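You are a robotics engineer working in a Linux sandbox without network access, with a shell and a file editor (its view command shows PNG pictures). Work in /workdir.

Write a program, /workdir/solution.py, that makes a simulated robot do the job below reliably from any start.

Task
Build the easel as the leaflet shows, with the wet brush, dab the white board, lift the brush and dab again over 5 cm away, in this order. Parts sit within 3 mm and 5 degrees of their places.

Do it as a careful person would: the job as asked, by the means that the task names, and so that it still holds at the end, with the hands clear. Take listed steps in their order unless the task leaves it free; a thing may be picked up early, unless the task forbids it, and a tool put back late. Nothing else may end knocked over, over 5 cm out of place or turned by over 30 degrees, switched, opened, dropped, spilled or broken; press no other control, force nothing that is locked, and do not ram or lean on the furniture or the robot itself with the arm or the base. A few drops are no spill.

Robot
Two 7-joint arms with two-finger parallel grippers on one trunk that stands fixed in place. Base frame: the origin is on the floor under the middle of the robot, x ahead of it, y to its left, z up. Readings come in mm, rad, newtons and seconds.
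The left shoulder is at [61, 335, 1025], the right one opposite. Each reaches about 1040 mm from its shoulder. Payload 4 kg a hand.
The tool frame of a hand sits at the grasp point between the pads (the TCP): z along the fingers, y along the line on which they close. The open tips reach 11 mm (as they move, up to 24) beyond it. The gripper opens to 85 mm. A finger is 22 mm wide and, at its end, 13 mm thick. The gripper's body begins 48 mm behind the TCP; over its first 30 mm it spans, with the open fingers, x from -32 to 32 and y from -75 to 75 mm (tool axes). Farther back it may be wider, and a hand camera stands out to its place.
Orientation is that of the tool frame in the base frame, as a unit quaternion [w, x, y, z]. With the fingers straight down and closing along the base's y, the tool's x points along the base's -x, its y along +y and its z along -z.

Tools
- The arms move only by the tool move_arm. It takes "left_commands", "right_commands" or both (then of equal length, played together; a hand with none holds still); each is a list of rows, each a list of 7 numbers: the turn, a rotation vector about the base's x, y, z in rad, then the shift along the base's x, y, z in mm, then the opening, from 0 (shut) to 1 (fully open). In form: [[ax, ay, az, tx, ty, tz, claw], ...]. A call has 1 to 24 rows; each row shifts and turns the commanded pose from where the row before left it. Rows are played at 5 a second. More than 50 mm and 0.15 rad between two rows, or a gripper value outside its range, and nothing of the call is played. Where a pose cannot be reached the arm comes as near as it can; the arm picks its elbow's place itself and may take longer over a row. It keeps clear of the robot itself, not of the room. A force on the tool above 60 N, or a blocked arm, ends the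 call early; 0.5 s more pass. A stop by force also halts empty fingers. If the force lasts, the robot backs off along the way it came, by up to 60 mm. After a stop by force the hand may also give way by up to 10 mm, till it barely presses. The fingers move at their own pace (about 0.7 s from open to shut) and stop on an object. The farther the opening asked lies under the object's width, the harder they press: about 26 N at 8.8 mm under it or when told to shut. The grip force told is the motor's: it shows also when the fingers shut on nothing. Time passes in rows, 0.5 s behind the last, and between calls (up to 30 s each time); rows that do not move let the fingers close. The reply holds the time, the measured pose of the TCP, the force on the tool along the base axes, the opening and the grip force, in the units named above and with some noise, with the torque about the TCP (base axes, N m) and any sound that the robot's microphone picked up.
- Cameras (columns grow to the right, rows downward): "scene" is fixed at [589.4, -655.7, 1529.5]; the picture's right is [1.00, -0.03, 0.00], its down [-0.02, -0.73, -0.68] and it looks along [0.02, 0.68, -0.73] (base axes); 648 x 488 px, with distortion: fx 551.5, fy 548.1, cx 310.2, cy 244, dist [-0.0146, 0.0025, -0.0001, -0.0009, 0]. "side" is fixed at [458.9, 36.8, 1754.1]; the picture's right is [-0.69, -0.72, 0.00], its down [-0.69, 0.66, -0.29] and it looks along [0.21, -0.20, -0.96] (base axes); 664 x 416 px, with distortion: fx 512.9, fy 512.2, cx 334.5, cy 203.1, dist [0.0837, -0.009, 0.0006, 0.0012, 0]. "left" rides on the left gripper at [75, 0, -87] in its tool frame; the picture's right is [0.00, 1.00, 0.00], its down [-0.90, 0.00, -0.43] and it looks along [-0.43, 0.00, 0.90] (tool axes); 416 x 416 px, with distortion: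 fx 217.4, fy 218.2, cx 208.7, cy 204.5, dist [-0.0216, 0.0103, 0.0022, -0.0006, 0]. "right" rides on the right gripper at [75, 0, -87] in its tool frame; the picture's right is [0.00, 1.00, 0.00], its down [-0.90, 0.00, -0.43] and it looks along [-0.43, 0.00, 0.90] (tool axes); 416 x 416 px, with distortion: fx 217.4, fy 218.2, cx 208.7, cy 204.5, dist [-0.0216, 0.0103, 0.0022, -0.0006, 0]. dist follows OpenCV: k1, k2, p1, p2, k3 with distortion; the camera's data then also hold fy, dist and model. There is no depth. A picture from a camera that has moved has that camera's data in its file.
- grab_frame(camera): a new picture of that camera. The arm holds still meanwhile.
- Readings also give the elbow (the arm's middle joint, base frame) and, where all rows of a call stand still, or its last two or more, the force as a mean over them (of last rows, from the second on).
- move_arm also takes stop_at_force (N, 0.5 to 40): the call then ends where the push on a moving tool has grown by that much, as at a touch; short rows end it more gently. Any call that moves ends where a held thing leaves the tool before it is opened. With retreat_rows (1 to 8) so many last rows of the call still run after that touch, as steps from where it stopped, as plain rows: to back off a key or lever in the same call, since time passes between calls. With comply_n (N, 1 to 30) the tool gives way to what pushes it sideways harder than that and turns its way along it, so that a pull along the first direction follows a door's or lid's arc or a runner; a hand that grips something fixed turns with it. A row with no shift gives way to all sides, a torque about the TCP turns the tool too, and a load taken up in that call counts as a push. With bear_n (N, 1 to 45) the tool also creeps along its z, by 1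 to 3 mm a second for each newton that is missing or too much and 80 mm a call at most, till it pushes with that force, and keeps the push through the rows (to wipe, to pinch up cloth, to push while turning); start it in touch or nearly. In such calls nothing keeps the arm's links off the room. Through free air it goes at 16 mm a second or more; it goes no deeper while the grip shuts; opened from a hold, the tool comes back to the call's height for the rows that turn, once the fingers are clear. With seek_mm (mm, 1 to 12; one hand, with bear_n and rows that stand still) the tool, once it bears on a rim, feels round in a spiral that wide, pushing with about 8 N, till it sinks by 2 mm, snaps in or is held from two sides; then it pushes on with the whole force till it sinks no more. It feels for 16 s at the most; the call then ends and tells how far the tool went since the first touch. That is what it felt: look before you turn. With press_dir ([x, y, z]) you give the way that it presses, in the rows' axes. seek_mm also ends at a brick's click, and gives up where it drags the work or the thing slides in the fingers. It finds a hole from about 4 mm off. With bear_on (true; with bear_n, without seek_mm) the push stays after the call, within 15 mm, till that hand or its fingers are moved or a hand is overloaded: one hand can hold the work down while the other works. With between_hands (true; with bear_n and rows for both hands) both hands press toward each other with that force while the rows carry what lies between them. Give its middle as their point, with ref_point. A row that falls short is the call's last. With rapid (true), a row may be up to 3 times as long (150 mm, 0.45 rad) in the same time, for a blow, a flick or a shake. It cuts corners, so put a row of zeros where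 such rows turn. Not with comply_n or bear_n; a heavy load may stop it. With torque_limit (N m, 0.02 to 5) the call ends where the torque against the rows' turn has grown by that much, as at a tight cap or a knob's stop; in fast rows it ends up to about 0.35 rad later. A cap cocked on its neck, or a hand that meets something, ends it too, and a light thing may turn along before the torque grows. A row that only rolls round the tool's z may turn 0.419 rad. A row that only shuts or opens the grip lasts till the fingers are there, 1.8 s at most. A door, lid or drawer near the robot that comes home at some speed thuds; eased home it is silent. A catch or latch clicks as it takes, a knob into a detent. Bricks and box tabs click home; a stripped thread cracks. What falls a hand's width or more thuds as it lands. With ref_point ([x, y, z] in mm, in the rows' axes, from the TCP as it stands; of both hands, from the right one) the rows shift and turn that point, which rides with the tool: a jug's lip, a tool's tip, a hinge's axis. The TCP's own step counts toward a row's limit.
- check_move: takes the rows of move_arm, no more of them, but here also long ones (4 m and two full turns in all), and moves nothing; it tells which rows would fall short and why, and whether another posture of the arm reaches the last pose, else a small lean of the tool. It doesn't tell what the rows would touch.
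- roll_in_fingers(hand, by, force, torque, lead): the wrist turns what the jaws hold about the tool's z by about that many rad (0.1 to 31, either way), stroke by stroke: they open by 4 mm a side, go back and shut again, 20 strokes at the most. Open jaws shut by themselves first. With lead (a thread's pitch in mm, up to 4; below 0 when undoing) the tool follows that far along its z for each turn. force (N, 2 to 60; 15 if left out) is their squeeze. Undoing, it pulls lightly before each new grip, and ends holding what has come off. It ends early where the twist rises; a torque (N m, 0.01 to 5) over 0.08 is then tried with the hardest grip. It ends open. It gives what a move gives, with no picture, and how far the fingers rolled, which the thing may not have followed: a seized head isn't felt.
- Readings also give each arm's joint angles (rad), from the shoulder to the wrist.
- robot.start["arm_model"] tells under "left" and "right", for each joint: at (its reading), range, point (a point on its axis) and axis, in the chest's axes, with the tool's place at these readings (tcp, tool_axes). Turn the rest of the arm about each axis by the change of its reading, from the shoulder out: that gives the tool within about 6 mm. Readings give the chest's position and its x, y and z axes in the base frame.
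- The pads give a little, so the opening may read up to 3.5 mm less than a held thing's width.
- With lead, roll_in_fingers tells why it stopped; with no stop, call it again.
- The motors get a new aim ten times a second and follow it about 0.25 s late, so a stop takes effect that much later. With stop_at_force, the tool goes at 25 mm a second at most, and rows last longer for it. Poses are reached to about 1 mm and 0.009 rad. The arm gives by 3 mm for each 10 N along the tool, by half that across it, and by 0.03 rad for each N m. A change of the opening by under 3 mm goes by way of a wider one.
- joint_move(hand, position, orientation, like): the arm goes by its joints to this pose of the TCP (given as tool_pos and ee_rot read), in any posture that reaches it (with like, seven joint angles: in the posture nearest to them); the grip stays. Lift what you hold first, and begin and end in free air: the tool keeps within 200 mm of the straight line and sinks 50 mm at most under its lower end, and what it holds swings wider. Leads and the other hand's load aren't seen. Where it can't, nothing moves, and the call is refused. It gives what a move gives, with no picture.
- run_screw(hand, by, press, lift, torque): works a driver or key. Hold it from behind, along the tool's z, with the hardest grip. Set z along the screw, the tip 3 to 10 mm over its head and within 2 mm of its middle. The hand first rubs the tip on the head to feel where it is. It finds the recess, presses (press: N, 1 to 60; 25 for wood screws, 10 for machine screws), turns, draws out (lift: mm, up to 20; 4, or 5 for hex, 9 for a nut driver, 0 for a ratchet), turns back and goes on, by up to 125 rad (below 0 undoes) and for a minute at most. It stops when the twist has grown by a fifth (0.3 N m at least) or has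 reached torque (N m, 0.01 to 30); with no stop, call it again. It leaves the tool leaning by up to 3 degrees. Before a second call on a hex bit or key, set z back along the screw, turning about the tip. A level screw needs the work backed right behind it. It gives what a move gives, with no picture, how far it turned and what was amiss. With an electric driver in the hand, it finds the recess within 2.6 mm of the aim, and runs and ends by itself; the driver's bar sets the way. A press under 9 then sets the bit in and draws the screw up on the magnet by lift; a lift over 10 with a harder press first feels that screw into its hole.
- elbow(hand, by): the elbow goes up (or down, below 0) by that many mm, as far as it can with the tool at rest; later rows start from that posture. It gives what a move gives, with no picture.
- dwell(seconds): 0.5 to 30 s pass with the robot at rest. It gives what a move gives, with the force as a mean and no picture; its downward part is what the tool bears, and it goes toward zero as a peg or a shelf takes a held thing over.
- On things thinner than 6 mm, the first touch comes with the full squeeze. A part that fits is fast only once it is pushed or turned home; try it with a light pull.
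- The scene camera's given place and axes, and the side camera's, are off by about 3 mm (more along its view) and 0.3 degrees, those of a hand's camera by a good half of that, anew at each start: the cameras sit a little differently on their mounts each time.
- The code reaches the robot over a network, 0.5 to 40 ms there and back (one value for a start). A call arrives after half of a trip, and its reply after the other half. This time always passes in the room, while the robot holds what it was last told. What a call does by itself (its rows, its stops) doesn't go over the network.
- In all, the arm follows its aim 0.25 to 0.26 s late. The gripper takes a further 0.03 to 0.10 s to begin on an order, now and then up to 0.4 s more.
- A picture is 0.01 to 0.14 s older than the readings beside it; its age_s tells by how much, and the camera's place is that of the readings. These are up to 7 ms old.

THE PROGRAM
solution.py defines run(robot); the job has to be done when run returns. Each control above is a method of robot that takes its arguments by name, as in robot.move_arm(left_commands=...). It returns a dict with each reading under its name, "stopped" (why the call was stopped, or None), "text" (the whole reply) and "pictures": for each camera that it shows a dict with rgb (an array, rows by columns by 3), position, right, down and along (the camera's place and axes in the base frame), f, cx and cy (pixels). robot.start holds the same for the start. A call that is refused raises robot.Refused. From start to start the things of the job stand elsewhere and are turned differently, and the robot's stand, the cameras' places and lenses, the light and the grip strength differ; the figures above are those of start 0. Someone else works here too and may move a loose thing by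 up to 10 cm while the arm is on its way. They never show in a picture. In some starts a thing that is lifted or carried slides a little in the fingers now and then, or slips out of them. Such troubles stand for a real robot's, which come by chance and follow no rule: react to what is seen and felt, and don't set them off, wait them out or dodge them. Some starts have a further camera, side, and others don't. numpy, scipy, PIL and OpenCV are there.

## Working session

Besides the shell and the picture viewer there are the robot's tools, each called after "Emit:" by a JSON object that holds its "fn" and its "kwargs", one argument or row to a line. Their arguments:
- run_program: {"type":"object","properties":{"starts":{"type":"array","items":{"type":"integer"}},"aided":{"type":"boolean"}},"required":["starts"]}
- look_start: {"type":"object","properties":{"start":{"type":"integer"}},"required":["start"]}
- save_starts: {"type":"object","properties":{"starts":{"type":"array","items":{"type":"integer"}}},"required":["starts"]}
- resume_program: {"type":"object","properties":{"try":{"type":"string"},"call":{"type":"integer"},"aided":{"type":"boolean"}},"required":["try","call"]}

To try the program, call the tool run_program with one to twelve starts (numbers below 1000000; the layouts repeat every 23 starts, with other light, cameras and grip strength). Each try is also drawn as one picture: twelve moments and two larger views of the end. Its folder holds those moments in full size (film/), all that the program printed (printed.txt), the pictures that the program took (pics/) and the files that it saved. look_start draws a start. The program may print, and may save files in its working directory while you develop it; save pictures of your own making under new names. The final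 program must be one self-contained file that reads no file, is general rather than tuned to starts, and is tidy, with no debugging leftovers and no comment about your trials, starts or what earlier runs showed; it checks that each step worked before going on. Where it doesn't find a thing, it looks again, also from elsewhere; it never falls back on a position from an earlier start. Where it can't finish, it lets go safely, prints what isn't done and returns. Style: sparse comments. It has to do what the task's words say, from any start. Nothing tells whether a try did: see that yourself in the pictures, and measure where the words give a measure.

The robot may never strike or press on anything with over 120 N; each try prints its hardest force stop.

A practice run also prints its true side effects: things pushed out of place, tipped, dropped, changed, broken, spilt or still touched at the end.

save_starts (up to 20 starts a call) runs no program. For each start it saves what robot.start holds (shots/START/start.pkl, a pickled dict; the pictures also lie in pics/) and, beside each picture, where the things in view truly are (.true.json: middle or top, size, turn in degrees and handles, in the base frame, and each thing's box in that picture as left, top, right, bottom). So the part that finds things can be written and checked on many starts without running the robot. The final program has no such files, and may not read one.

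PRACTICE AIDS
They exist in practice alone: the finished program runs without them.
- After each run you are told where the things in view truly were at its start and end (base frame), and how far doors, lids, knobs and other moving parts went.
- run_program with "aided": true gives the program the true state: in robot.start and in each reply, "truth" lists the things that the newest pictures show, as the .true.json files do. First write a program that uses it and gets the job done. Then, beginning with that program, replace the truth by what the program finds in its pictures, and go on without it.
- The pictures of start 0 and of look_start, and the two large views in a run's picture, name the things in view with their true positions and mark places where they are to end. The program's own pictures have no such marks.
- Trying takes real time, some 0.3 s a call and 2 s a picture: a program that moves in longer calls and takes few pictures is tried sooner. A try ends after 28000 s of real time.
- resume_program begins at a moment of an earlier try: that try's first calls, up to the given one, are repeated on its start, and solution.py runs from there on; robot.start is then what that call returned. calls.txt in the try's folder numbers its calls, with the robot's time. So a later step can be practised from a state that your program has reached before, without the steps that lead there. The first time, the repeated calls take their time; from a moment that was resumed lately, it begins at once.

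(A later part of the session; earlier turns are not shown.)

```bash
cd /workdir; ls; wc src/*.py; cat src/a_head.py src/b_shapes.py
```

```text
__pycache__
dev
out
pics
runs
shots
solution.py
src
start0
  105   351  2597 src/a_head.py
  189  1555 10281 src/b_shapes.py
  213  1479 11435 src/c_sight.py
  132  1061  7141 src/d_arm.py
  170   941  8532 src/e_drive.py
  128   882  7128 src/f_world.py
   92   809  5790 src/f_x_slide.py
  169   977  8850 src/g_job.py
  351  1892 17761 src/h_hands.py
 1549  9947 79515 total
"""Build the easel from the leaflet, then dab its board twice with the wet brush.

Things are found by fitting their shapes to the pictures; every move is tried on a model
of the arms and the table first. Units are mm and rad, and poses are 4 x 4 matrices.
"""
import itertools
from collections import namedtuple

import cv2
import numpy as np
from scipy.ndimage import distance_transform_edt, grey_erosion, uniform_filter1d
from scipy.spatial import ConvexHull
from scipy.spatial.transform import Rotation

X, Y, Z = np.eye(3)
DEG = np.pi / 180


class Trouble(Exception):
    """A step did not work out."""


class NoWay(Trouble):
    """An arm cannot get where it was asked to; it has not moved."""


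class Slipped(Trouble):
    """A held thing has left the fingers."""


# ---------------------------------------------------------------- poses

def unit(v):
    v = np.asarray(v, float)
    return v / np.maximum(np.linalg.norm(v, axis=-1, keepdims=True), 1e-9)


def wrap(angle):
    return (angle + np.pi) % (2 * np.pi) - np.pi


def pose(place=(0, 0, 0), axes=None):
    T = np.eye(4)
    T[:3, 3] = place
    if axes is not None:
        T[:3, :3] = axes
    return T


def shift(*v):
    return pose(np.ravel(v))


def turn(vector, about=(0, 0, 0)):
    R = Rotation.from_rotvec(vector).as_matrix()
    return pose(about - R @ about, R)


def flat(x, y, z, yaw):
    return shift(x, y, z) @ turn(Z * yaw)


def inv(T):
    return np.linalg.inv(T)


def apply(T, points):
    return np.asarray(points, float) @ T[:3, :3].T + T[:3, 3]


def yaw_of(T):
    return np.arctan2(T[1, 0], T[0, 0])


def rotvec(R):
    return Rotation.from_matrix(R.reshape(-1, 3, 3)).as_rotvec().reshape(R.shape[:-1])


def gap(A, B):
    """Turn and shift, along the base's axes, that take A to B."""
    spin = rotvec(B[..., :3, :3] @ np.swapaxes(A[..., :3, :3], -1, -2))
    return np.concatenate([spin, B[..., :3, 3] - A[..., :3, 3]], -1)


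def distance(A, B):
    d = gap(A, B)
    return np.linalg.norm(d[3:]), np.linalg.norm(d[:3])


def line(A, B, step=20.0, swing=0.08):
    d = gap(A, B)
    n = int(max(1, np.ceil(np.linalg.norm(d[3:]) / step), np.ceil(np.linalg.norm(d[:3]) / swing)))
    return [pose(A[:3, 3] + d[3:] * t, turn(d[:3] * t)[:3, :3] @ A[:3, :3])
            for t in np.arange(1, n + 1) / n]


def tool(place, along, closing):
    z = unit(along)
    y = unit(closing - z * np.dot(closing, z))
    return pose(place, np.array([np.cross(y, z), y, z]).T)


def heading(azimuth, dip=0.0):
    return np.array([np.cos(azimuth) * np.cos(dip), np.sin(azimuth) * np.cos(dip), -np.sin(dip)])


# ---------------------------------------------------------------- shapes

def lattice(*axes):
    return np.array(list(itertools.product(*map(np.atleast_1d, axes))), float)


def box(x0, x1, y0, y1, z0, z1):
    return lattice((x0, x1), (y0, y1), (z0, z1))


def fence(x, y, z):
    return np.vstack([lattice((-x, x), np.linspace(-y, y, 6)[1:-1], z), lattice(np.linspace(-x, x, 6)[1:-1], (-y, y), z)])


def plate(outline, thickness):
    """A convex (y, z) outline, given a thickness along x."""
    return np.array([(x, y, z) for x in (-thickness / 2, thickness / 2) for y, z in outline], float)


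def rod(y0, r0, y1, r1):
    return np.array([(r * np.cos(a), y, r * np.sin(a)) for y, r in ((y0, r0), (y1, r1)) for a in np.arange(12) * np.pi / 6])


def frame(x0, x1, y0, y1, z):
    return np.array([(x0, y0, z), (x1, y0, z), (x1, y1, z), (x0, y1, z)], float)


def along_edge(a, b, spacing=3.0):
    n = max(1, int(np.linalg.norm(b - a) / spacing))
    return [np.r_[a + (b - a) * (i + 0.5) / n, unit(b - a)] for i in range(n)]


class Shape:
    """Convex solids and how they look.

    A tint is a mix of colours that drops across the outline, or across a loop drawn on the shape.
    A probe is a set of points, the shade expected there and a weight.
    """

    def __init__(self, tint, solids, probes, loop_tint=None, loops=()):
        self.corners, self.probes = np.vstack(solids), probes
        self.trust = 0.2 if tint == DULL else 1.0
        self.white = probes[0][1] == WHITE
        faces, edges = [], []
        for corners in solids:
            planes = ConvexHull(corners).equations
            planes = planes[np.unique(planes.round(3) + 0.0, axis=0, return_index=True)[1]]
            faces.append(planes)
            on = np.abs(corners @ planes[:, :3].T + planes[:, 3]) < 1e-3
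            for i, j in itertools.combinations(range(len(planes)), 2):
                ends = corners[on[:, i] & on[:, j]]
                if len(ends) > 1:
                    a = ends[np.linalg.norm(ends - ends[0], axis=1).argmax()]
                    b = ends[np.linalg.norm(ends - a, axis=1).argmax()]
                    edges += [np.r_[e, planes[i, :3], planes[j, :3]] for e in along_edge(a, b)]
        most = max(map(len, faces))
        self.planes = np.array([f[np.arange(most) % len(f)] for f in faces])
        edges = np.array(edges)
        cells = np.unique(np.floor(edges[:, :3] / 9), axis=0, return_index=True)[1]
        self.balls = np.c_[edges[cells, :3], np.full(len(cells), 3.0)]
        drawn = [np.r_[e, np.zeros(6), loop_tint] for loop in loops for a, b in zip(loop, np.roll(loop, -1, 0))
                 for e in along_edge(a, b)]
        self.edges = np.array(drawn + [np.r_[e, tint] for e in edges if tint])
        self.centre = (self.corners.min(0) + self.corners.max(0)) / 2
        self.radius = np.linalg.norm(self.corners - self.centre, axis=1).max()

    def clearance(self, points):
        return (points @ self.planes[..., :3].reshape(-1, 3).T + self.planes[..., 3].ravel()).reshape(
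            points.shape[:-1] + self.planes.shape[:2]).max(-1).min(-1)

    def depth(self, origin, rays):
        """How many ray lengths from the origin each ray first meets the shape."""
        height = self.planes[..., :3] @ origin + self.planes[..., 3]
        slope = np.tensordot(rays, self.planes[..., :3], (1, 2)) + 1e-12
        t = -height / slope
        enter = np.where(slope < 0, t, -np.inf).max(-1)
        leave = np.where(slope > 0, t, np.inf).min(-1)
        return np.where((enter < leave) & (enter > 0), enter, np.inf).min(-1)


WHITE, DARK, BROWN, BLUE, TABLE = range(5)
COOL, BRIGHT, DIM, DULL = (-0.9, 0, 1.0), (0, 0.3, 0.4), (-0.9, -0.25, 0.4), (1.2, -1.2, -0.9)

# The foot's front, with the label, and a cheek's hook lie toward their own -y.
FOOT_TOP, SLOT_X, TENON, LEAN = 18.0, 45.0, 12.0, 15 * DEG
FOOT = Shape(None, [box(-75, 75, -65, 65, 0, FOOT_TOP)],
             [(fence(68, 58, FOOT_TOP), WHITE, 1), (lattice((-25, 0, 25), (-30, 0, 30), FOOT_TOP), WHITE, 0.5),
              (lattice((-66, 66), (-56, 56), 21), WHITE, -0.3), (lattice((-45, 45), (-15, 0, 15), FOOT_TOP), WHITE, -0.3),
              (fence(86, 76, 9), WHITE, -1)],
             BRIGHT, [frame(-75, 75, -65, 65, FOOT_TOP)]
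             + [frame(x - 3, x + 3, -24.5, 24.5, FOOT_TOP)[::-1] for x in (-SLOT_X, SLOT_X)])
CHEEK_POINTS = [(-24, 0), (24, 0), (24, 12), (-24, 12), (-43, 12), (45, 12), (45, 82), (33, 82), (33, 72),
                (27.5, 72), (27.5, 80.5), (26, 82), (5.7, 82), (19.7, 162), (7.6, 162), (-25, 42.2), (-30.7, 43.8),
                (-27, 58.4), (-29.3, 63.8), (-38.9, 63.8), (-12.7, 60.2), (-16.7, 20.2), (32.1, 20.2),
                (-4.1, 64), (37, 64), (37, 26.5)]
CHEEK_PIECES = [(0, 1, 2, 3), (4, 5, 22, 21), (5, 6, 7, 8, 24, 25), (22, 5, 25, 23, 20), (23, 24, 8, 9),
                (23, 9, 10, 11, 12), (20, 23, 12, 13, 14, 15), (4, 21, 20, 15), (4, 15, 16), (4, 16, 17, 18, 19)]
CHEEK = Shape(COOL, [plate([CHEEK_POINTS[i] for i in piece], 5) for piece in CHEEK_PIECES],
              [(np.array([(0, -32, 24), (0, -34, 48), (0, -10, 72), (0, 18, 72), (0, 40, 72), (0, -2, 96), (0, 4, 120),
                          (0, 10, 144)]), WHITE, 1), (np.array([(0, -26, 120), (0, 32, 120), (0, -18, 144)]), WHITE, -0.3)])
BAR = Shape(DIM, [box(-2.5, 2.5, -62, 62, 10, 30)]
            + [box(-2.5, 2.5, a, b, 0, 10) for a, b in ((-62, -48), (-42, 42), (48, 62))],
            [(lattice(0, np.linspace(-56, 56, 8), 26), DARK, 1)], (0, 0.6, 0.8), [frame(-2.5, 2.5, -62, 62, 30)])
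BOARD = Shape(COOL, [box(-2, 2, -76, 76, 0, 203)],
              [(np.vstack([lattice(0, (-68, 68), (14, 34, 54, 110, 190)), lattice(0, (-40, 0, 40), 54)]), WHITE, 1.5),
               (lattice(0, (-85, 85), (14, 34, 54)), WHITE, -0.7)])
TRAY = Shape(DULL, [box(-60, 60, -70, 70, 0, 18)], [(fence(53, 63, 18), BROWN, 1), (fence(72, 82, 9), BROWN, -0.5)])
BLOCK = Shape(DULL, [box(-35, 35, -55, 55, 0, 50)],
              [(lattice((-29, -8), (-48, 0, 48), (15, 45)), BROWN, 1.5), (lattice(-55, (-50, 0, 50), 15), TABLE, 0.5)])
TIP = 90.0
BRUSH = Shape(DIM, [rod(-90, 0.6, -84, 2.6), rod(-84, 2.6, -40, 4.7), rod(-40, 4.7, 15, 6), rod(15, 6, 42, 5.7), rod(42, 5.7, 80, 3.8),
                    rod(80, 3.8, TIP, 1)],
              [(lattice(0, np.arange(-72, 40, 12), 0), DARK, 1), (lattice(0, (70, 76, 82), 0), BLUE, 0.5),
               (lattice((-13, 13), (-72, -20, 20, 76), 0), DARK, -0.7), (lattice((-13, 13), 76, 0), BLUE, -0.5)])
REST = Shape(DULL, [box(-22, 22, -50, 50, 0, 6)]
             + [box(x - 4, x + 4, y - 4, y + 4, 6, 30) for x in (-11.5, 11.5) for y in (-42, 42)],
             [(lattice((-16, 16), (-42, -14, 14, 42), 6), BROWN, 0.7), (fence(36, 62, 0), TABLE, 0.3)])

# Places in the foot's frame. The bar's and the board's own x is their normal.
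CHEEK_PLACES = [shift(x, 0, FOOT_TOP - TENON) for x in (-SLOT_X, SLOT_X)]
BAR_PLACE = flat(0, 30.25, FOOT_TOP - TENON + 62, np.pi / 2)
BOARD_PLACE = shift(0, -27.85, FOOT_TOP - TENON + 43) @ turn(-X * LEAN) @ turn(Z * np.pi / 2)
BRUSH_PLACE = shift(Z * 28)
DAB_HEIGHT = 90.0

# How a thing goes into its place: how deep it sinks in, where it may wait above, the force that ends
# the descent, how it is set off and tilted on the way in, and the offsets to try if it catches.
Way = namedtuple("Way", "depth hovers force entry misses")
AROUND = [(0, 0), (1.4, 0), (-1.4, 0), (0, 1.4), (0, -1.4)]
CHEEK_WAY = Way(TENON, [(0, 0, 32), (0, 0, 24)], 9, np.eye(4), AROUND)
BAR_WAY = Way(20, [(0, 10, 58), (0, 2, 44), (0, 0, 32)], 3, shift(Y * 4) @ turn(X * 3 * DEG, BAR_PLACE[:3, 3] + Z * 10),
              [(1.2, 0), (-1.2, 0), (0, 1), (2.2, 0), (-2.2, 0)])
BOARD_WAY = Way(21, [(0, -12, 40), (0, -6, 34)], 4, shift(-Y * 1.5), [(0, -1.5), (0, 1), (0, 0)])
BRUSH_WAY = Way(8, [(0, 0, 35), (0, 0, 22)], 3, np.eye(4), [(0, 0), (1.5, 0), (-1.5, 0)])

# A way to hold a thing: its pose in the tool frame, the opening to come with, the place in the foot's
# frame, how unwelcome this way is, and how far the closing fingers turn the thing where it stands.
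Hold = namedtuple("Hold", "grip width place cost twist", defaults=[0.0])


def cheek_holds(place):
    return [Hold(shift(Z * 6) @ inv(tool((0, (z - 102) / 4, z), heading(np.pi / 2, dip * DEG), side * X)), 14, place,
                 abs(dip - 45) / 30 + (z - 74) / 30)
            for dip, z, side in lattice((62, 53, 44, 35), (74, 88), (1, -1))]


def bar_holds():
    return [Hold(inv(tool((0, way * off, 39), heading(way * np.pi / 2, dip * DEG), side * X)), 16,
                 BAR_PLACE @ turn(Z * flip), (90 - dip) / 40 + off / 40)
            for (dip, off), way, side, flip in itertools.product(
                ((90, 0), (80, 0), (80, 12), (70, 12), (70, 22), (60, 22)), (1, -1), (1, -1), (0, np.pi))]


def board_holds(way):
    """Holds on the edge that lies toward way * y."""
    return [Hold(inv(tool((0, way * 79, z), heading(-way * np.pi / 2, dip * DEG), side * X)), min(85, 22 + 3.6 * twist),
                 BOARD_PLACE, (twist / 11) ** 2 + abs(z - 100) / 90 * (0.3 + twist / 10), way * twist * DEG)
            for (dip, z), twist, side in itertools.product(
                ((10, 110), (25, 100), (40, 100), (25, 150), (45, 160), (55, 195)), (0, 4, 8, 11, 14, 17, 20), (1, -1))]


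def dab_pose(across, off, azimuth, dip):
    """The brush in the foot's frame, with its tip that far off the board's face."""
    spot = apply(BOARD_PLACE, (-2 - off, across, DAB_HEIGHT))
    return shift(spot) @ turn(Z * azimuth * DEG) @ turn(-X * dip * DEG) @ shift(-Y * TIP)


def brush_holds():
    return [Hold(inv(tool((0, -8, 7), heading(np.pi / 2, dip * DEG), side * X)), 30, dab_pose(0, 20, azimuth, 10),
                 abs(dip - 70) / 40 + abs(azimuth) / 60 + (side > 0))
            for dip, side, azimuth in lattice((90, 75, 60), (1, -1), (0, 25, -25))]


class Thing:
    """A shape at a pose; while an arm holds it, the grip is its pose in the tool frame."""

    def __init__(self, name, shape, T=None):
        self.name, self.shape, self.T = name, shape, T
        self.holder = self.grip = None
        self.matches = []

    def at(self, *point):
        return apply(self.T, np.ravel(point))

    def move(self, T):
        self.T = T
        if self.holder:
            self.grip = inv(self.holder.T) @ T
```

```bash
cd /workdir; cat src/c_sight.py src/d_arm.py
```

```text
# ---------------------------------------------------------------- sight

WHITE_ON_TABLE = np.array([1.09, 1.17, 1.34])


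def ramp(value, low, high):
    return np.clip((value - low) / (high - low), 0, 1)


def nudge(delta):
    return shift(delta[3:]) @ turn(delta[:3])


def sample(image, pixels):
    grid = pixels.reshape(len(pixels), -1, 2).astype(np.float32)
    values = cv2.remap(image, grid[..., 0], grid[..., 1], cv2.INTER_LINEAR, borderMode=cv2.BORDER_CONSTANT)
    return values.reshape(pixels.shape[:-1] + image.shape[2:])


class Camera:
    """What is known of a camera's error on its mount: a turn and a shift in its own axes."""

    def __init__(self, degrees, mm):
        self.error = np.zeros(6)
        self.spread = np.repeat([degrees * DEG, mm], 3)
        self.table_colour = np.array([200.0, 183.0, 157.0])


class View:
    """One picture, with the hands as they stood. Colours are relative to the table's."""

    def __init__(self, picture, camera, world):
        axes = np.array([picture[name] for name in ("right", "down", "along")]).T
        self.given = pose(picture["position"], Rotation.from_matrix(axes).as_matrix())
        self.camera, self.world = camera, world
        self.K = np.array([[picture["f"], 0, picture["cx"]], [0, picture.get("fy", picture["f"]), picture["cy"]], [0, 0, 1.0]])
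        self.dist = np.array(picture.get("dist", np.zeros(5)), float)
        self.hands = {arm: arm.T for arm in world.arms}
        rgb = np.asarray(picture["rgb"], np.float32)
        h, w = rgb.shape[:2]
        pixels = np.stack(np.meshgrid(np.arange(2, w, 4), np.arange(2, h, 4)), -1)
        rays = self.rays(pixels)
        covered = np.zeros(rays.shape[:2], bool)
        for arm in world.arms:
            centres, radii = arm.body()
            for centre, radius in zip(centres - self.T[:3, 3], radii):
                if centre @ centre > (radius + 6) ** 2:
                    covered |= rays @ centre > np.sqrt(centre @ centre - radius ** 2)
        self.free = cv2.resize(1 - covered.astype(np.float32), (w, h))
        self.free[[0, 1, -2, -1]] = self.free[:, [0, 1, -2, -1]] = 0
        pixels, rays = pixels[~covered][::7], rays[~covered][::7]
        ground = self.on_level(rays, world.table)
        bare = (np.abs(ground[:, 0] - 740) < 190) & (np.abs(ground[:, 1]) < 500) & (rays[:, 2] < 0)
        bare &= np.isinf(self.depth(rays, world.things))
        if bare.sum() > 25:
            camera.table_colour = np.median(rgb[pixels[bare, 1], pixels[bare, 0]], 0)
        self.rgb = (rgb / camera.table_colour).astype(np.float32)
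        self.burnt = ramp(rgb.min(-1), 245, 252)
        # In a bright picture, white has less room to stand out from the table.
        white = np.minimum(WHITE_ON_TABLE, 255 / camera.table_colour)
        self.contrast = np.clip((white[2] - white[0]) / (WHITE_ON_TABLE[2] - WHITE_ON_TABLE[0]), 0.35, 1)

    @property
    def T(self):
        return self.given @ nudge(self.camera.error)

    def rays(self, pixels):
        plane = cv2.undistortPoints(pixels.reshape(-1, 1, 2).astype(float), self.K, self.dist)[:, 0]
        return unit(np.c_[plane, np.ones(len(plane))] @ self.T[:3, :3].T).reshape(pixels.shape[:-1] + (3,))

    def on_level(self, rays, z):
        return self.T[:3, 3] + rays * ((z - self.T[2, 3]) / np.minimum(rays[..., 2:], -1e-6))

    def project(self, points):
        p = apply(inv(self.T), points)
        depth = np.maximum(p[..., 2], 1e-3)
        x, y = np.clip(p[..., 0] / depth, -1.3, 1.3), np.clip(p[..., 1] / depth, -1.3, 1.3)
        r = x * x + y * y
        k1, k2, p1, p2, k3 = self.dist
        radial = 1 + r * (k1 + r * (k2 + r * k3))
        bent = [x * radial + 2 * p1 * x * y + p2 * (r + 2 * x * x), y * radial + p1 * (r + 2 * y * y) + 2 * p2 * x * y]
        return np.stack(bent, -1) * self.K[[0, 1], [0, 1]] + self.K[:2, 2]

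    def place(self, thing):
        """Where the thing stood when the picture was taken."""
        return self.hands[thing.holder] @ thing.grip if thing.holder in self.hands else thing.T

    def depth(self, rays, things):
        depth = np.full(len(rays), np.inf)
        for thing in things:
            back = inv(self.place(thing))
            origin, local = apply(back, self.T[:3, 3]), rays @ back[:3, :3].T
            toward = thing.shape.centre - origin
            near = toward @ toward - (unit(local) @ toward) ** 2 < thing.shape.radius ** 2
            depth[near] = np.minimum(depth[near], thing.shape.depth(origin, local[near]))
        return depth

    def sees(self, points, things):
        sight = points - self.T[:3, 3]
        clear = (1 - self.depth(sight, things)) * np.linalg.norm(sight, axis=1) < 2
        return clear & (sample(self.free, self.project(points)) > 0.9)

    def shades(self):
        """How white, dark, brown, blue and table-like each pixel is."""
        r, g, b = np.moveaxis(self.rgb, -1, 0)
        cool = (b - r) / (b + r + 0.05)
        blue = ramp(cool, 0.27, 0.38) * ramp(b - g, 0.25, 0.4)
        white = ramp(cool / self.contrast, 0.04, 0.1) * ramp(g, 0.6, 0.85) * (1 - blue)
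        dark = (1 - ramp(r, 0.35, 0.65)) * ramp(cool, -0.06, 0.02) * (1 - blue)
        brown = (1 - ramp(cool, -0.06, -0.02)) * (1 - ramp(g, 0.7, 0.82))
        table = (1 - ramp(np.abs(cool), 0.05, 0.09)) * ramp(g, 0.7, 0.82) * (1 - np.maximum(white, self.burnt))
        return np.stack([white, dark, brown, blue, table], -1).astype(np.float32)

    def edges(self, thing, reach):
        """Find the thing's edges near where they are expected.

        Returns the expected points, how far each shifts across its edge in the picture per mm
        that it moves, how many pixels out the edge was found, how sure that is, and how plain it should be.
        """
        T, eye = self.place(thing), self.T[:3, 3]
        edges = thing.shape.edges
        points = apply(T, edges[:, :3])
        tangent, first, second = (edges[:, i:i + 3] @ T[:3, :3].T for i in (3, 6, 9))
        sight = points - eye
        drawn = ~edges[:, 6:12].any(1)
        across = unit(np.cross(sight, tangent))
        across *= np.where(drawn, 1, np.sign(np.sum(across * (first + second), 1)))[:, None]
        keep = drawn | (np.sum(first * sight, 1) * np.sum(second * sight, 1) < 0)
        keep &= np.linalg.norm(np.cross(unit(sight), tangent), axis=1) > 0.25
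        size = np.linalg.norm(sight, axis=1, keepdims=True) / self.K[0, 0]
        if keep.any():
            keep[keep] = self.sees((points + 0.3 * across)[keep], {thing, *self.world.things})
        for pixels in (1.0, 2.5):
            outside = np.isinf(self.depth((sight + across * size * pixels)[keep], [thing]))
            keep[keep] = (outside != drawn[keep]) | drawn.all()
        if not keep.any():
            return np.zeros((0, 3)), np.zeros((0, 3)), np.zeros(0), np.zeros(0), np.zeros(0)
        alike = [other for other in self.world.things if other is not thing and other.shape.white and thing.shape.white]
        faint = np.isfinite(self.depth((sight + across * size * 2)[keep], alike))
        points, across, tangent = points[keep], across[keep], tangent[keep]
        behind = self.on_level(sight[keep], self.world.table)[:, 0]
        off_table = ~drawn[keep] & ((behind < self.world.edge + 5) | (behind > 960) | (sight[keep, 2] > 0))
        at = self.project(points)
        along = unit(self.project(points + tangent) - at)
        normal = along[:, ::-1] * (1, -1)
        gain = np.sum((self.project(points + across * 0.1) - at) * normal, 1, keepdims=True) * 10
        normal *= np.sign(gain)
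        steps = np.arange(-reach - 1, reach + 1.01, 0.25)
        grid = at[:, None, None] + normal[:, None, None] * steps[:, None, None] + along[:, None, None] * np.arange(-1, 2)[:, None]
        profile = sample(self.rgb, grid).mean(2)
        change = profile[:, :-6] - profile[:, 6:]
        drop = np.sum(change * edges[keep, None, 12:], -1) / (self.contrast if thing.shape.white else 1)
        drop[off_table] = 0.5 * np.linalg.norm(change[off_table], axis=-1)
        drop[faint] = 1.5 * np.abs(change[faint, :, 1])
        drop *= sample(self.free, grid[:, 3:-3, 1]) > 0.5
        steps = steps[3:-3]
        peak = (drop[:, 1:-1] >= drop[:, :-2]) & (drop[:, 1:-1] > drop[:, 2:])
        score = peak * np.sqrt(np.maximum(drop[:, 1:-1], 0)) * np.exp(-0.5 * (steps[1:-1] / reach) ** 2)
        best, rows = score.argmax(1) + 1, np.arange(len(at))
        height = drop[rows, best] * (score.max(1) > 0)
        share = np.maximum(0, drop - 0.6 * height[:, None]) * (np.abs(steps - steps[best, None]) < 1.3) + 1e-9
        plain = np.where(faint, 0.3, np.where(off_table, 0.6, 1.0))
        return points, across * np.abs(gain), share @ steps / share.sum(1) * (height > 0), ramp(height, 0.04, 0.16) * plain, plain


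def fit(groups, views, freedom, cameras=(), reaches=(6, 4, 3, 2, 2)):
    """Move rigid groups of things, and the cameras named, till their edges match the pictures.

    The freedom is how far a group may be off: turns, then shifts, along its first thing's axes.
    Each thing is left with its matches: for each view, how many edge points fit and how many were in sight.
    """
    items = [group[0] for group in groups] + list(cameras)
    spread = np.concatenate([freedom] * len(groups) + [camera.spread for camera in cameras])
    state = np.concatenate([np.zeros(6 * len(groups))] + [camera.error for camera in cameras])
    for reach in reaches:
        H, b = np.diag(spread ** -2.0), -state / spread ** 2
        for group in groups:
            for thing in group:
                thing.matches = []
                for view in views:
                    points, gain, offset, sure, plain = view.edges(thing, reach)
                    J = np.zeros((len(points), len(state)))
                    for item, T, sign in ((group[0], view.place(group[0]), 1), (view.camera, view.T, -1)):
                        if item in items:
                            k = 6 * items.index(item)
                            J[:, k:k + 6] = sign * np.c_[np.cross(points - T[:3, 3], gain) @ T[:3, :3], gain @ T[:3, :3]]
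                    # Glare and blur move all of a thing's edges out or in alike.
                    glare = np.clip(np.median(np.r_[offset[sure > 0.5], 0]), -0.4, 0.9) * (reach < 4)
                    weight = sure * thing.shape.trust / (1 + ((offset - glare) / (0.3 * reach)) ** 2) / (0.5 * reach) ** 2
                    total, pull = weight.sum() + 6, J.T @ weight
                    H += J.T @ (J * weight[:, None]) - np.outer(pull, pull) / total
                    b += J.T @ (offset * weight) - pull * (offset @ weight) / total
                    thing.matches.append((float(np.sum(sure * (np.abs(offset - glare) < 0.5 * reach))), plain.sum()))
        step = np.linalg.solve(H, b).reshape(-1, 6)
        state += step.ravel()
        for group, delta in zip(groups, step):
            carry(group, group[0].T @ nudge(delta))
        for camera, delta in zip(cameras, step[len(groups):]):
            camera.error = camera.error + delta
    return min(match(group) for group in groups)


def match(group):
    found, expected = sum(np.sum(thing.matches, 0) * np.sqrt(thing.shape.trust) for thing in group)
    return found / max(expected, 20)


def carry(group, T):
    """Put the first of the group at that pose; the others go with it."""
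    change = T @ inv(group[0].T)
    for thing in group:
        thing.move(change @ thing.T)

# ---------------------------------------------------------------- arms

LENS = pose((75, 0, -87), np.array([[0, 1, 0], [-0.9026, 0, -0.4305], [-0.4305, 0, 0.9026]]).T)
BACK = shift(0, 0, -60)
WAYS_OUT = unit([(0, 0, 1), (-0.6, 0, 1), (-1, 0, 0.6), (-1, 0, 0), (1, 0, 0), (1, 0, 1)]
                + [(x, y, z) for y in (-1, 1) for x, z in ((0, 0), (0, 1), (-1, 1), (1, 0.3))])
HALF_WAYS = np.array([(1, 0, 0, 0, 0, 0, 0), (0, 1, 1, 1, 1, 1, 1), (1, 1, 1, 1, 0, 0, 0), (0, 0, 0, 0, 1, 1, 1)])
WRIST_BALLS = np.array([[0, 0, -66, 23], [0, 20, -86, 29], [0, -20, -86, 29], [0, 0, -118, 41],
                        [0, 0, -155, 41], [0, 0, -195, 41], [0, 0, -235, 43], [0, 0, -275, 47],
                        [-44, 10, -92, 17], [-44, -10, -92, 17], [-44, 0, -114, 21],
                        [50, 0, -117, 13], [82, 0, -101, 24],
                        [60, 0, -158, 26], [60, 26, -158, 26], [60, -26, -158, 26]], float)


def hand_balls(width):
    """The gripper as balls (x, y, z, radius) in the tool frame; the first twelve are the pads."""
    half, tip = width / 2, tip_reach(width)
    pads = [[x, half + 7, tip - z, 7] for z in (6.5, 18, 30) for x in (-5, 5)]
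    links = [[-4, half + 23, tip - 49, 11], [4, half + 23, tip - 49, 11], [0, half / 2 + 46, tip / 2 - 47, 10], [-7, half + 9, tip - 46, 10], [7, half + 9, tip - 46, 10],
             [-9, half / 2 + 11, -46, 11], [9, half / 2 + 11, -46, 11],
             [0, 69, -44, 12], [0, 67, -64, 12], [0, 63, -84, 14]]
    both = [[x, s * y, z, r] for x, y, z, r in pads + links for s in (1, -1)]
    return np.vstack([both, WRIST_BALLS])


def tip_reach(width):
    return 24 - 13 * (width / 85) ** 2


class Chain:
    """Kinematics of one arm, for many postures at once."""

    def __init__(self, start, side):
        model = start["arm_model"][side]
        chest = pose(start["chest position"], np.array(start["chest axes"]).T)
        self.zero = np.array(model["at"])
        self.low, self.high = np.array(model["range"]).T
        self.points = apply(chest, model["point"])
        self.axes = unit(np.array(model["axis"]) @ chest[:3, :3].T)
        self.tool = chest @ pose(model["tcp"], Rotation.from_matrix(np.array(model["tool_axes"]).T).as_matrix())
        self.twists = np.zeros((7, 4, 4))
        for twist, axis, point in zip(self.twists, self.axes, self.points):
            twist[:3, :3], twist[:3, 3] = np.cross(np.eye(3), axis), np.cross(point, axis)
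        self.shoulder = self.points[1]

    def forward(self, q):
        angle = (q - self.zero)[..., None, None]
        T = np.eye(4) + np.sin(angle) * self.twists + (1 - np.cos(angle)) * (self.twists @ self.twists)
        for i in range(1, 7):
            T[..., i, :, :] = T[..., i - 1, :, :] @ T[..., i, :, :]
        points = (T[..., :3, :3] @ self.points[..., None])[..., 0] + T[..., :3, 3]
        axes = (T[..., :3, :3] @ self.axes[..., None])[..., 0]
        return T[..., 6, :, :] @ self.tool, points, axes

    def jacobian(self, q):
        T, points, axes = self.forward(q)
        J = np.concatenate([axes, np.cross(axes, T[..., None, :3, 3] - points) / 300], -1)
        return T, np.swapaxes(J, -1, -2)

    def step(self, q, goal, pull=0.0, damping=1e-4):
        T, J = self.jacobian(q)
        error = gap(T, goal) / (1, 1, 1, 300, 300, 300)
        pull = (pull + np.zeros_like(q))[..., None]
        Jt = np.swapaxes(J, -1, -2)
        move = (pull + Jt @ np.linalg.solve(J @ Jt + damping * np.eye(6), error[..., None] - J @ pull))[..., 0]
        move *= np.minimum(1, 0.5 / (np.abs(move).max(-1, keepdims=True) + 1e-9))
        return np.clip(q + move, self.low, self.high), np.linalg.norm(error, axis=-1)

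    def strain(self, q):
        """Zero for an easy posture; grows near joint limits, singularities and with a low elbow."""
        room = np.minimum(q - self.low, self.high - q)
        J = self.jacobian(q)[1]
        weakest = np.linalg.svd(J, compute_uv=False)[..., -1]
        elbow = self.forward(q)[1][..., 3, 2] - self.shoulder[2]
        return (np.sum(np.maximum(0, 1 - room / 0.5) ** 2, -1) * 3
                + np.maximum(0, 1 - weakest / 0.25) ** 2 * 3 + np.maximum(0, 1 - elbow / 200) ** 2
                + 1.5 * ramp(q[..., 1], 0.2, -0.1))

    def solve(self, goals, near=None):
        """An elbow-up posture for each goal and its strain, infinite where there is none."""
        goals = np.array(goals)[:, None]
        seeds = [[0, 0.8, 0, 1.2, a, b, c] for a, b in ((0, 0.9), (0, -0.7), (1.3, 1), (-1.3, 1)) for c in (-1.7, 1.7)]
        q = np.tile(seeds if near is None else seeds + [near], (len(goals), 1, 1))
        for i in range(36):
            room = np.minimum(q - self.low, self.high - q)
            pull = -0.3 * q * (0, 0, 1, 0, 0.05, 0, 0) - np.sign(q - (self.low + self.high) / 2) * np.maximum(0, 0.4 - room) * 0.3
            q, error = self.step(q, goals, pull * (i < 30), 1e-2 if i < 12 else 1e-4)
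        cost = np.where(error < 2e-3, self.strain(q) + 0.1 * np.abs(q[..., 4]) + 0.2 * np.abs(q[..., 2]), np.inf)
        if near is not None:
            cost += 0.05 * np.sum((q - near)[..., [0, 2, 4]] ** 2, -1)
        best = cost.argmin(1)
        return q[np.arange(len(q)), best], cost.min(1)

    def advance(self, q, goal):
        """The posture in which the controller reaches a nearby goal, and whether it does."""
        before = q
        for _ in range(3):
            q, error = self.step(q, goal)
        room = np.minimum(q - self.low, self.high - q)
        cornered = (room < np.minimum(before - self.low, self.high - before)) & (room < 0.08)
        return q, (error < 3e-3) & ~cornered.any(-1) & (np.abs(q - before).max(-1) < 0.45)

    def follow(self, q, path):
        """Postures that the controller passes on a path, or None if it would fall short."""
        postures = []
        for goal in path:
            q, reached = self.advance(q, goal)
            if not reached:
                return None
            postures.append(q)
        return np.array(postures)

    def fan(self, q):
        """Postures along each way out, once with the tool kept level and once with it free to tilt."""
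        ways = np.tile(np.c_[0 * WAYS_OUT, WAYS_OUT * 20 / 300], (2, 1))[..., None]
        weights = np.repeat([[1, 1, 1, 1, 1, 1], [0.03, 0.03, 0.03, 1, 1, 1]], len(WAYS_OUT), 0)[..., None]
        postures = [np.tile(q, (len(ways), 1))]
        for _ in range(12):
            J = self.jacobian(postures[-1])[1] * weights
            Jt = np.swapaxes(J, -1, -2)
            postures.append(postures[-1] + (Jt @ np.linalg.solve(J @ Jt + 2e-3 * np.eye(6), ways))[..., 0])
        return np.array(postures[1:])

    def balls(self, q, hand):
        T, points, _ = self.forward(q)
        links = [points[..., a, :] + (points[..., b, :] - points[..., a, :]) * t
                 for a, b, ts in ((1, 3, (0.3, 0.5, 0.7, 0.85)), (3, 5, np.linspace(0, 1, 7))) for t in ts]
        centres = np.concatenate([hand[:, :3] @ np.swapaxes(T[..., :3, :3], -1, -2) + T[..., None, :3, 3],
                                  np.stack(links, -2)], -2)
        return centres, np.r_[hand[:, 3], np.full(len(links), 56.0)]
```

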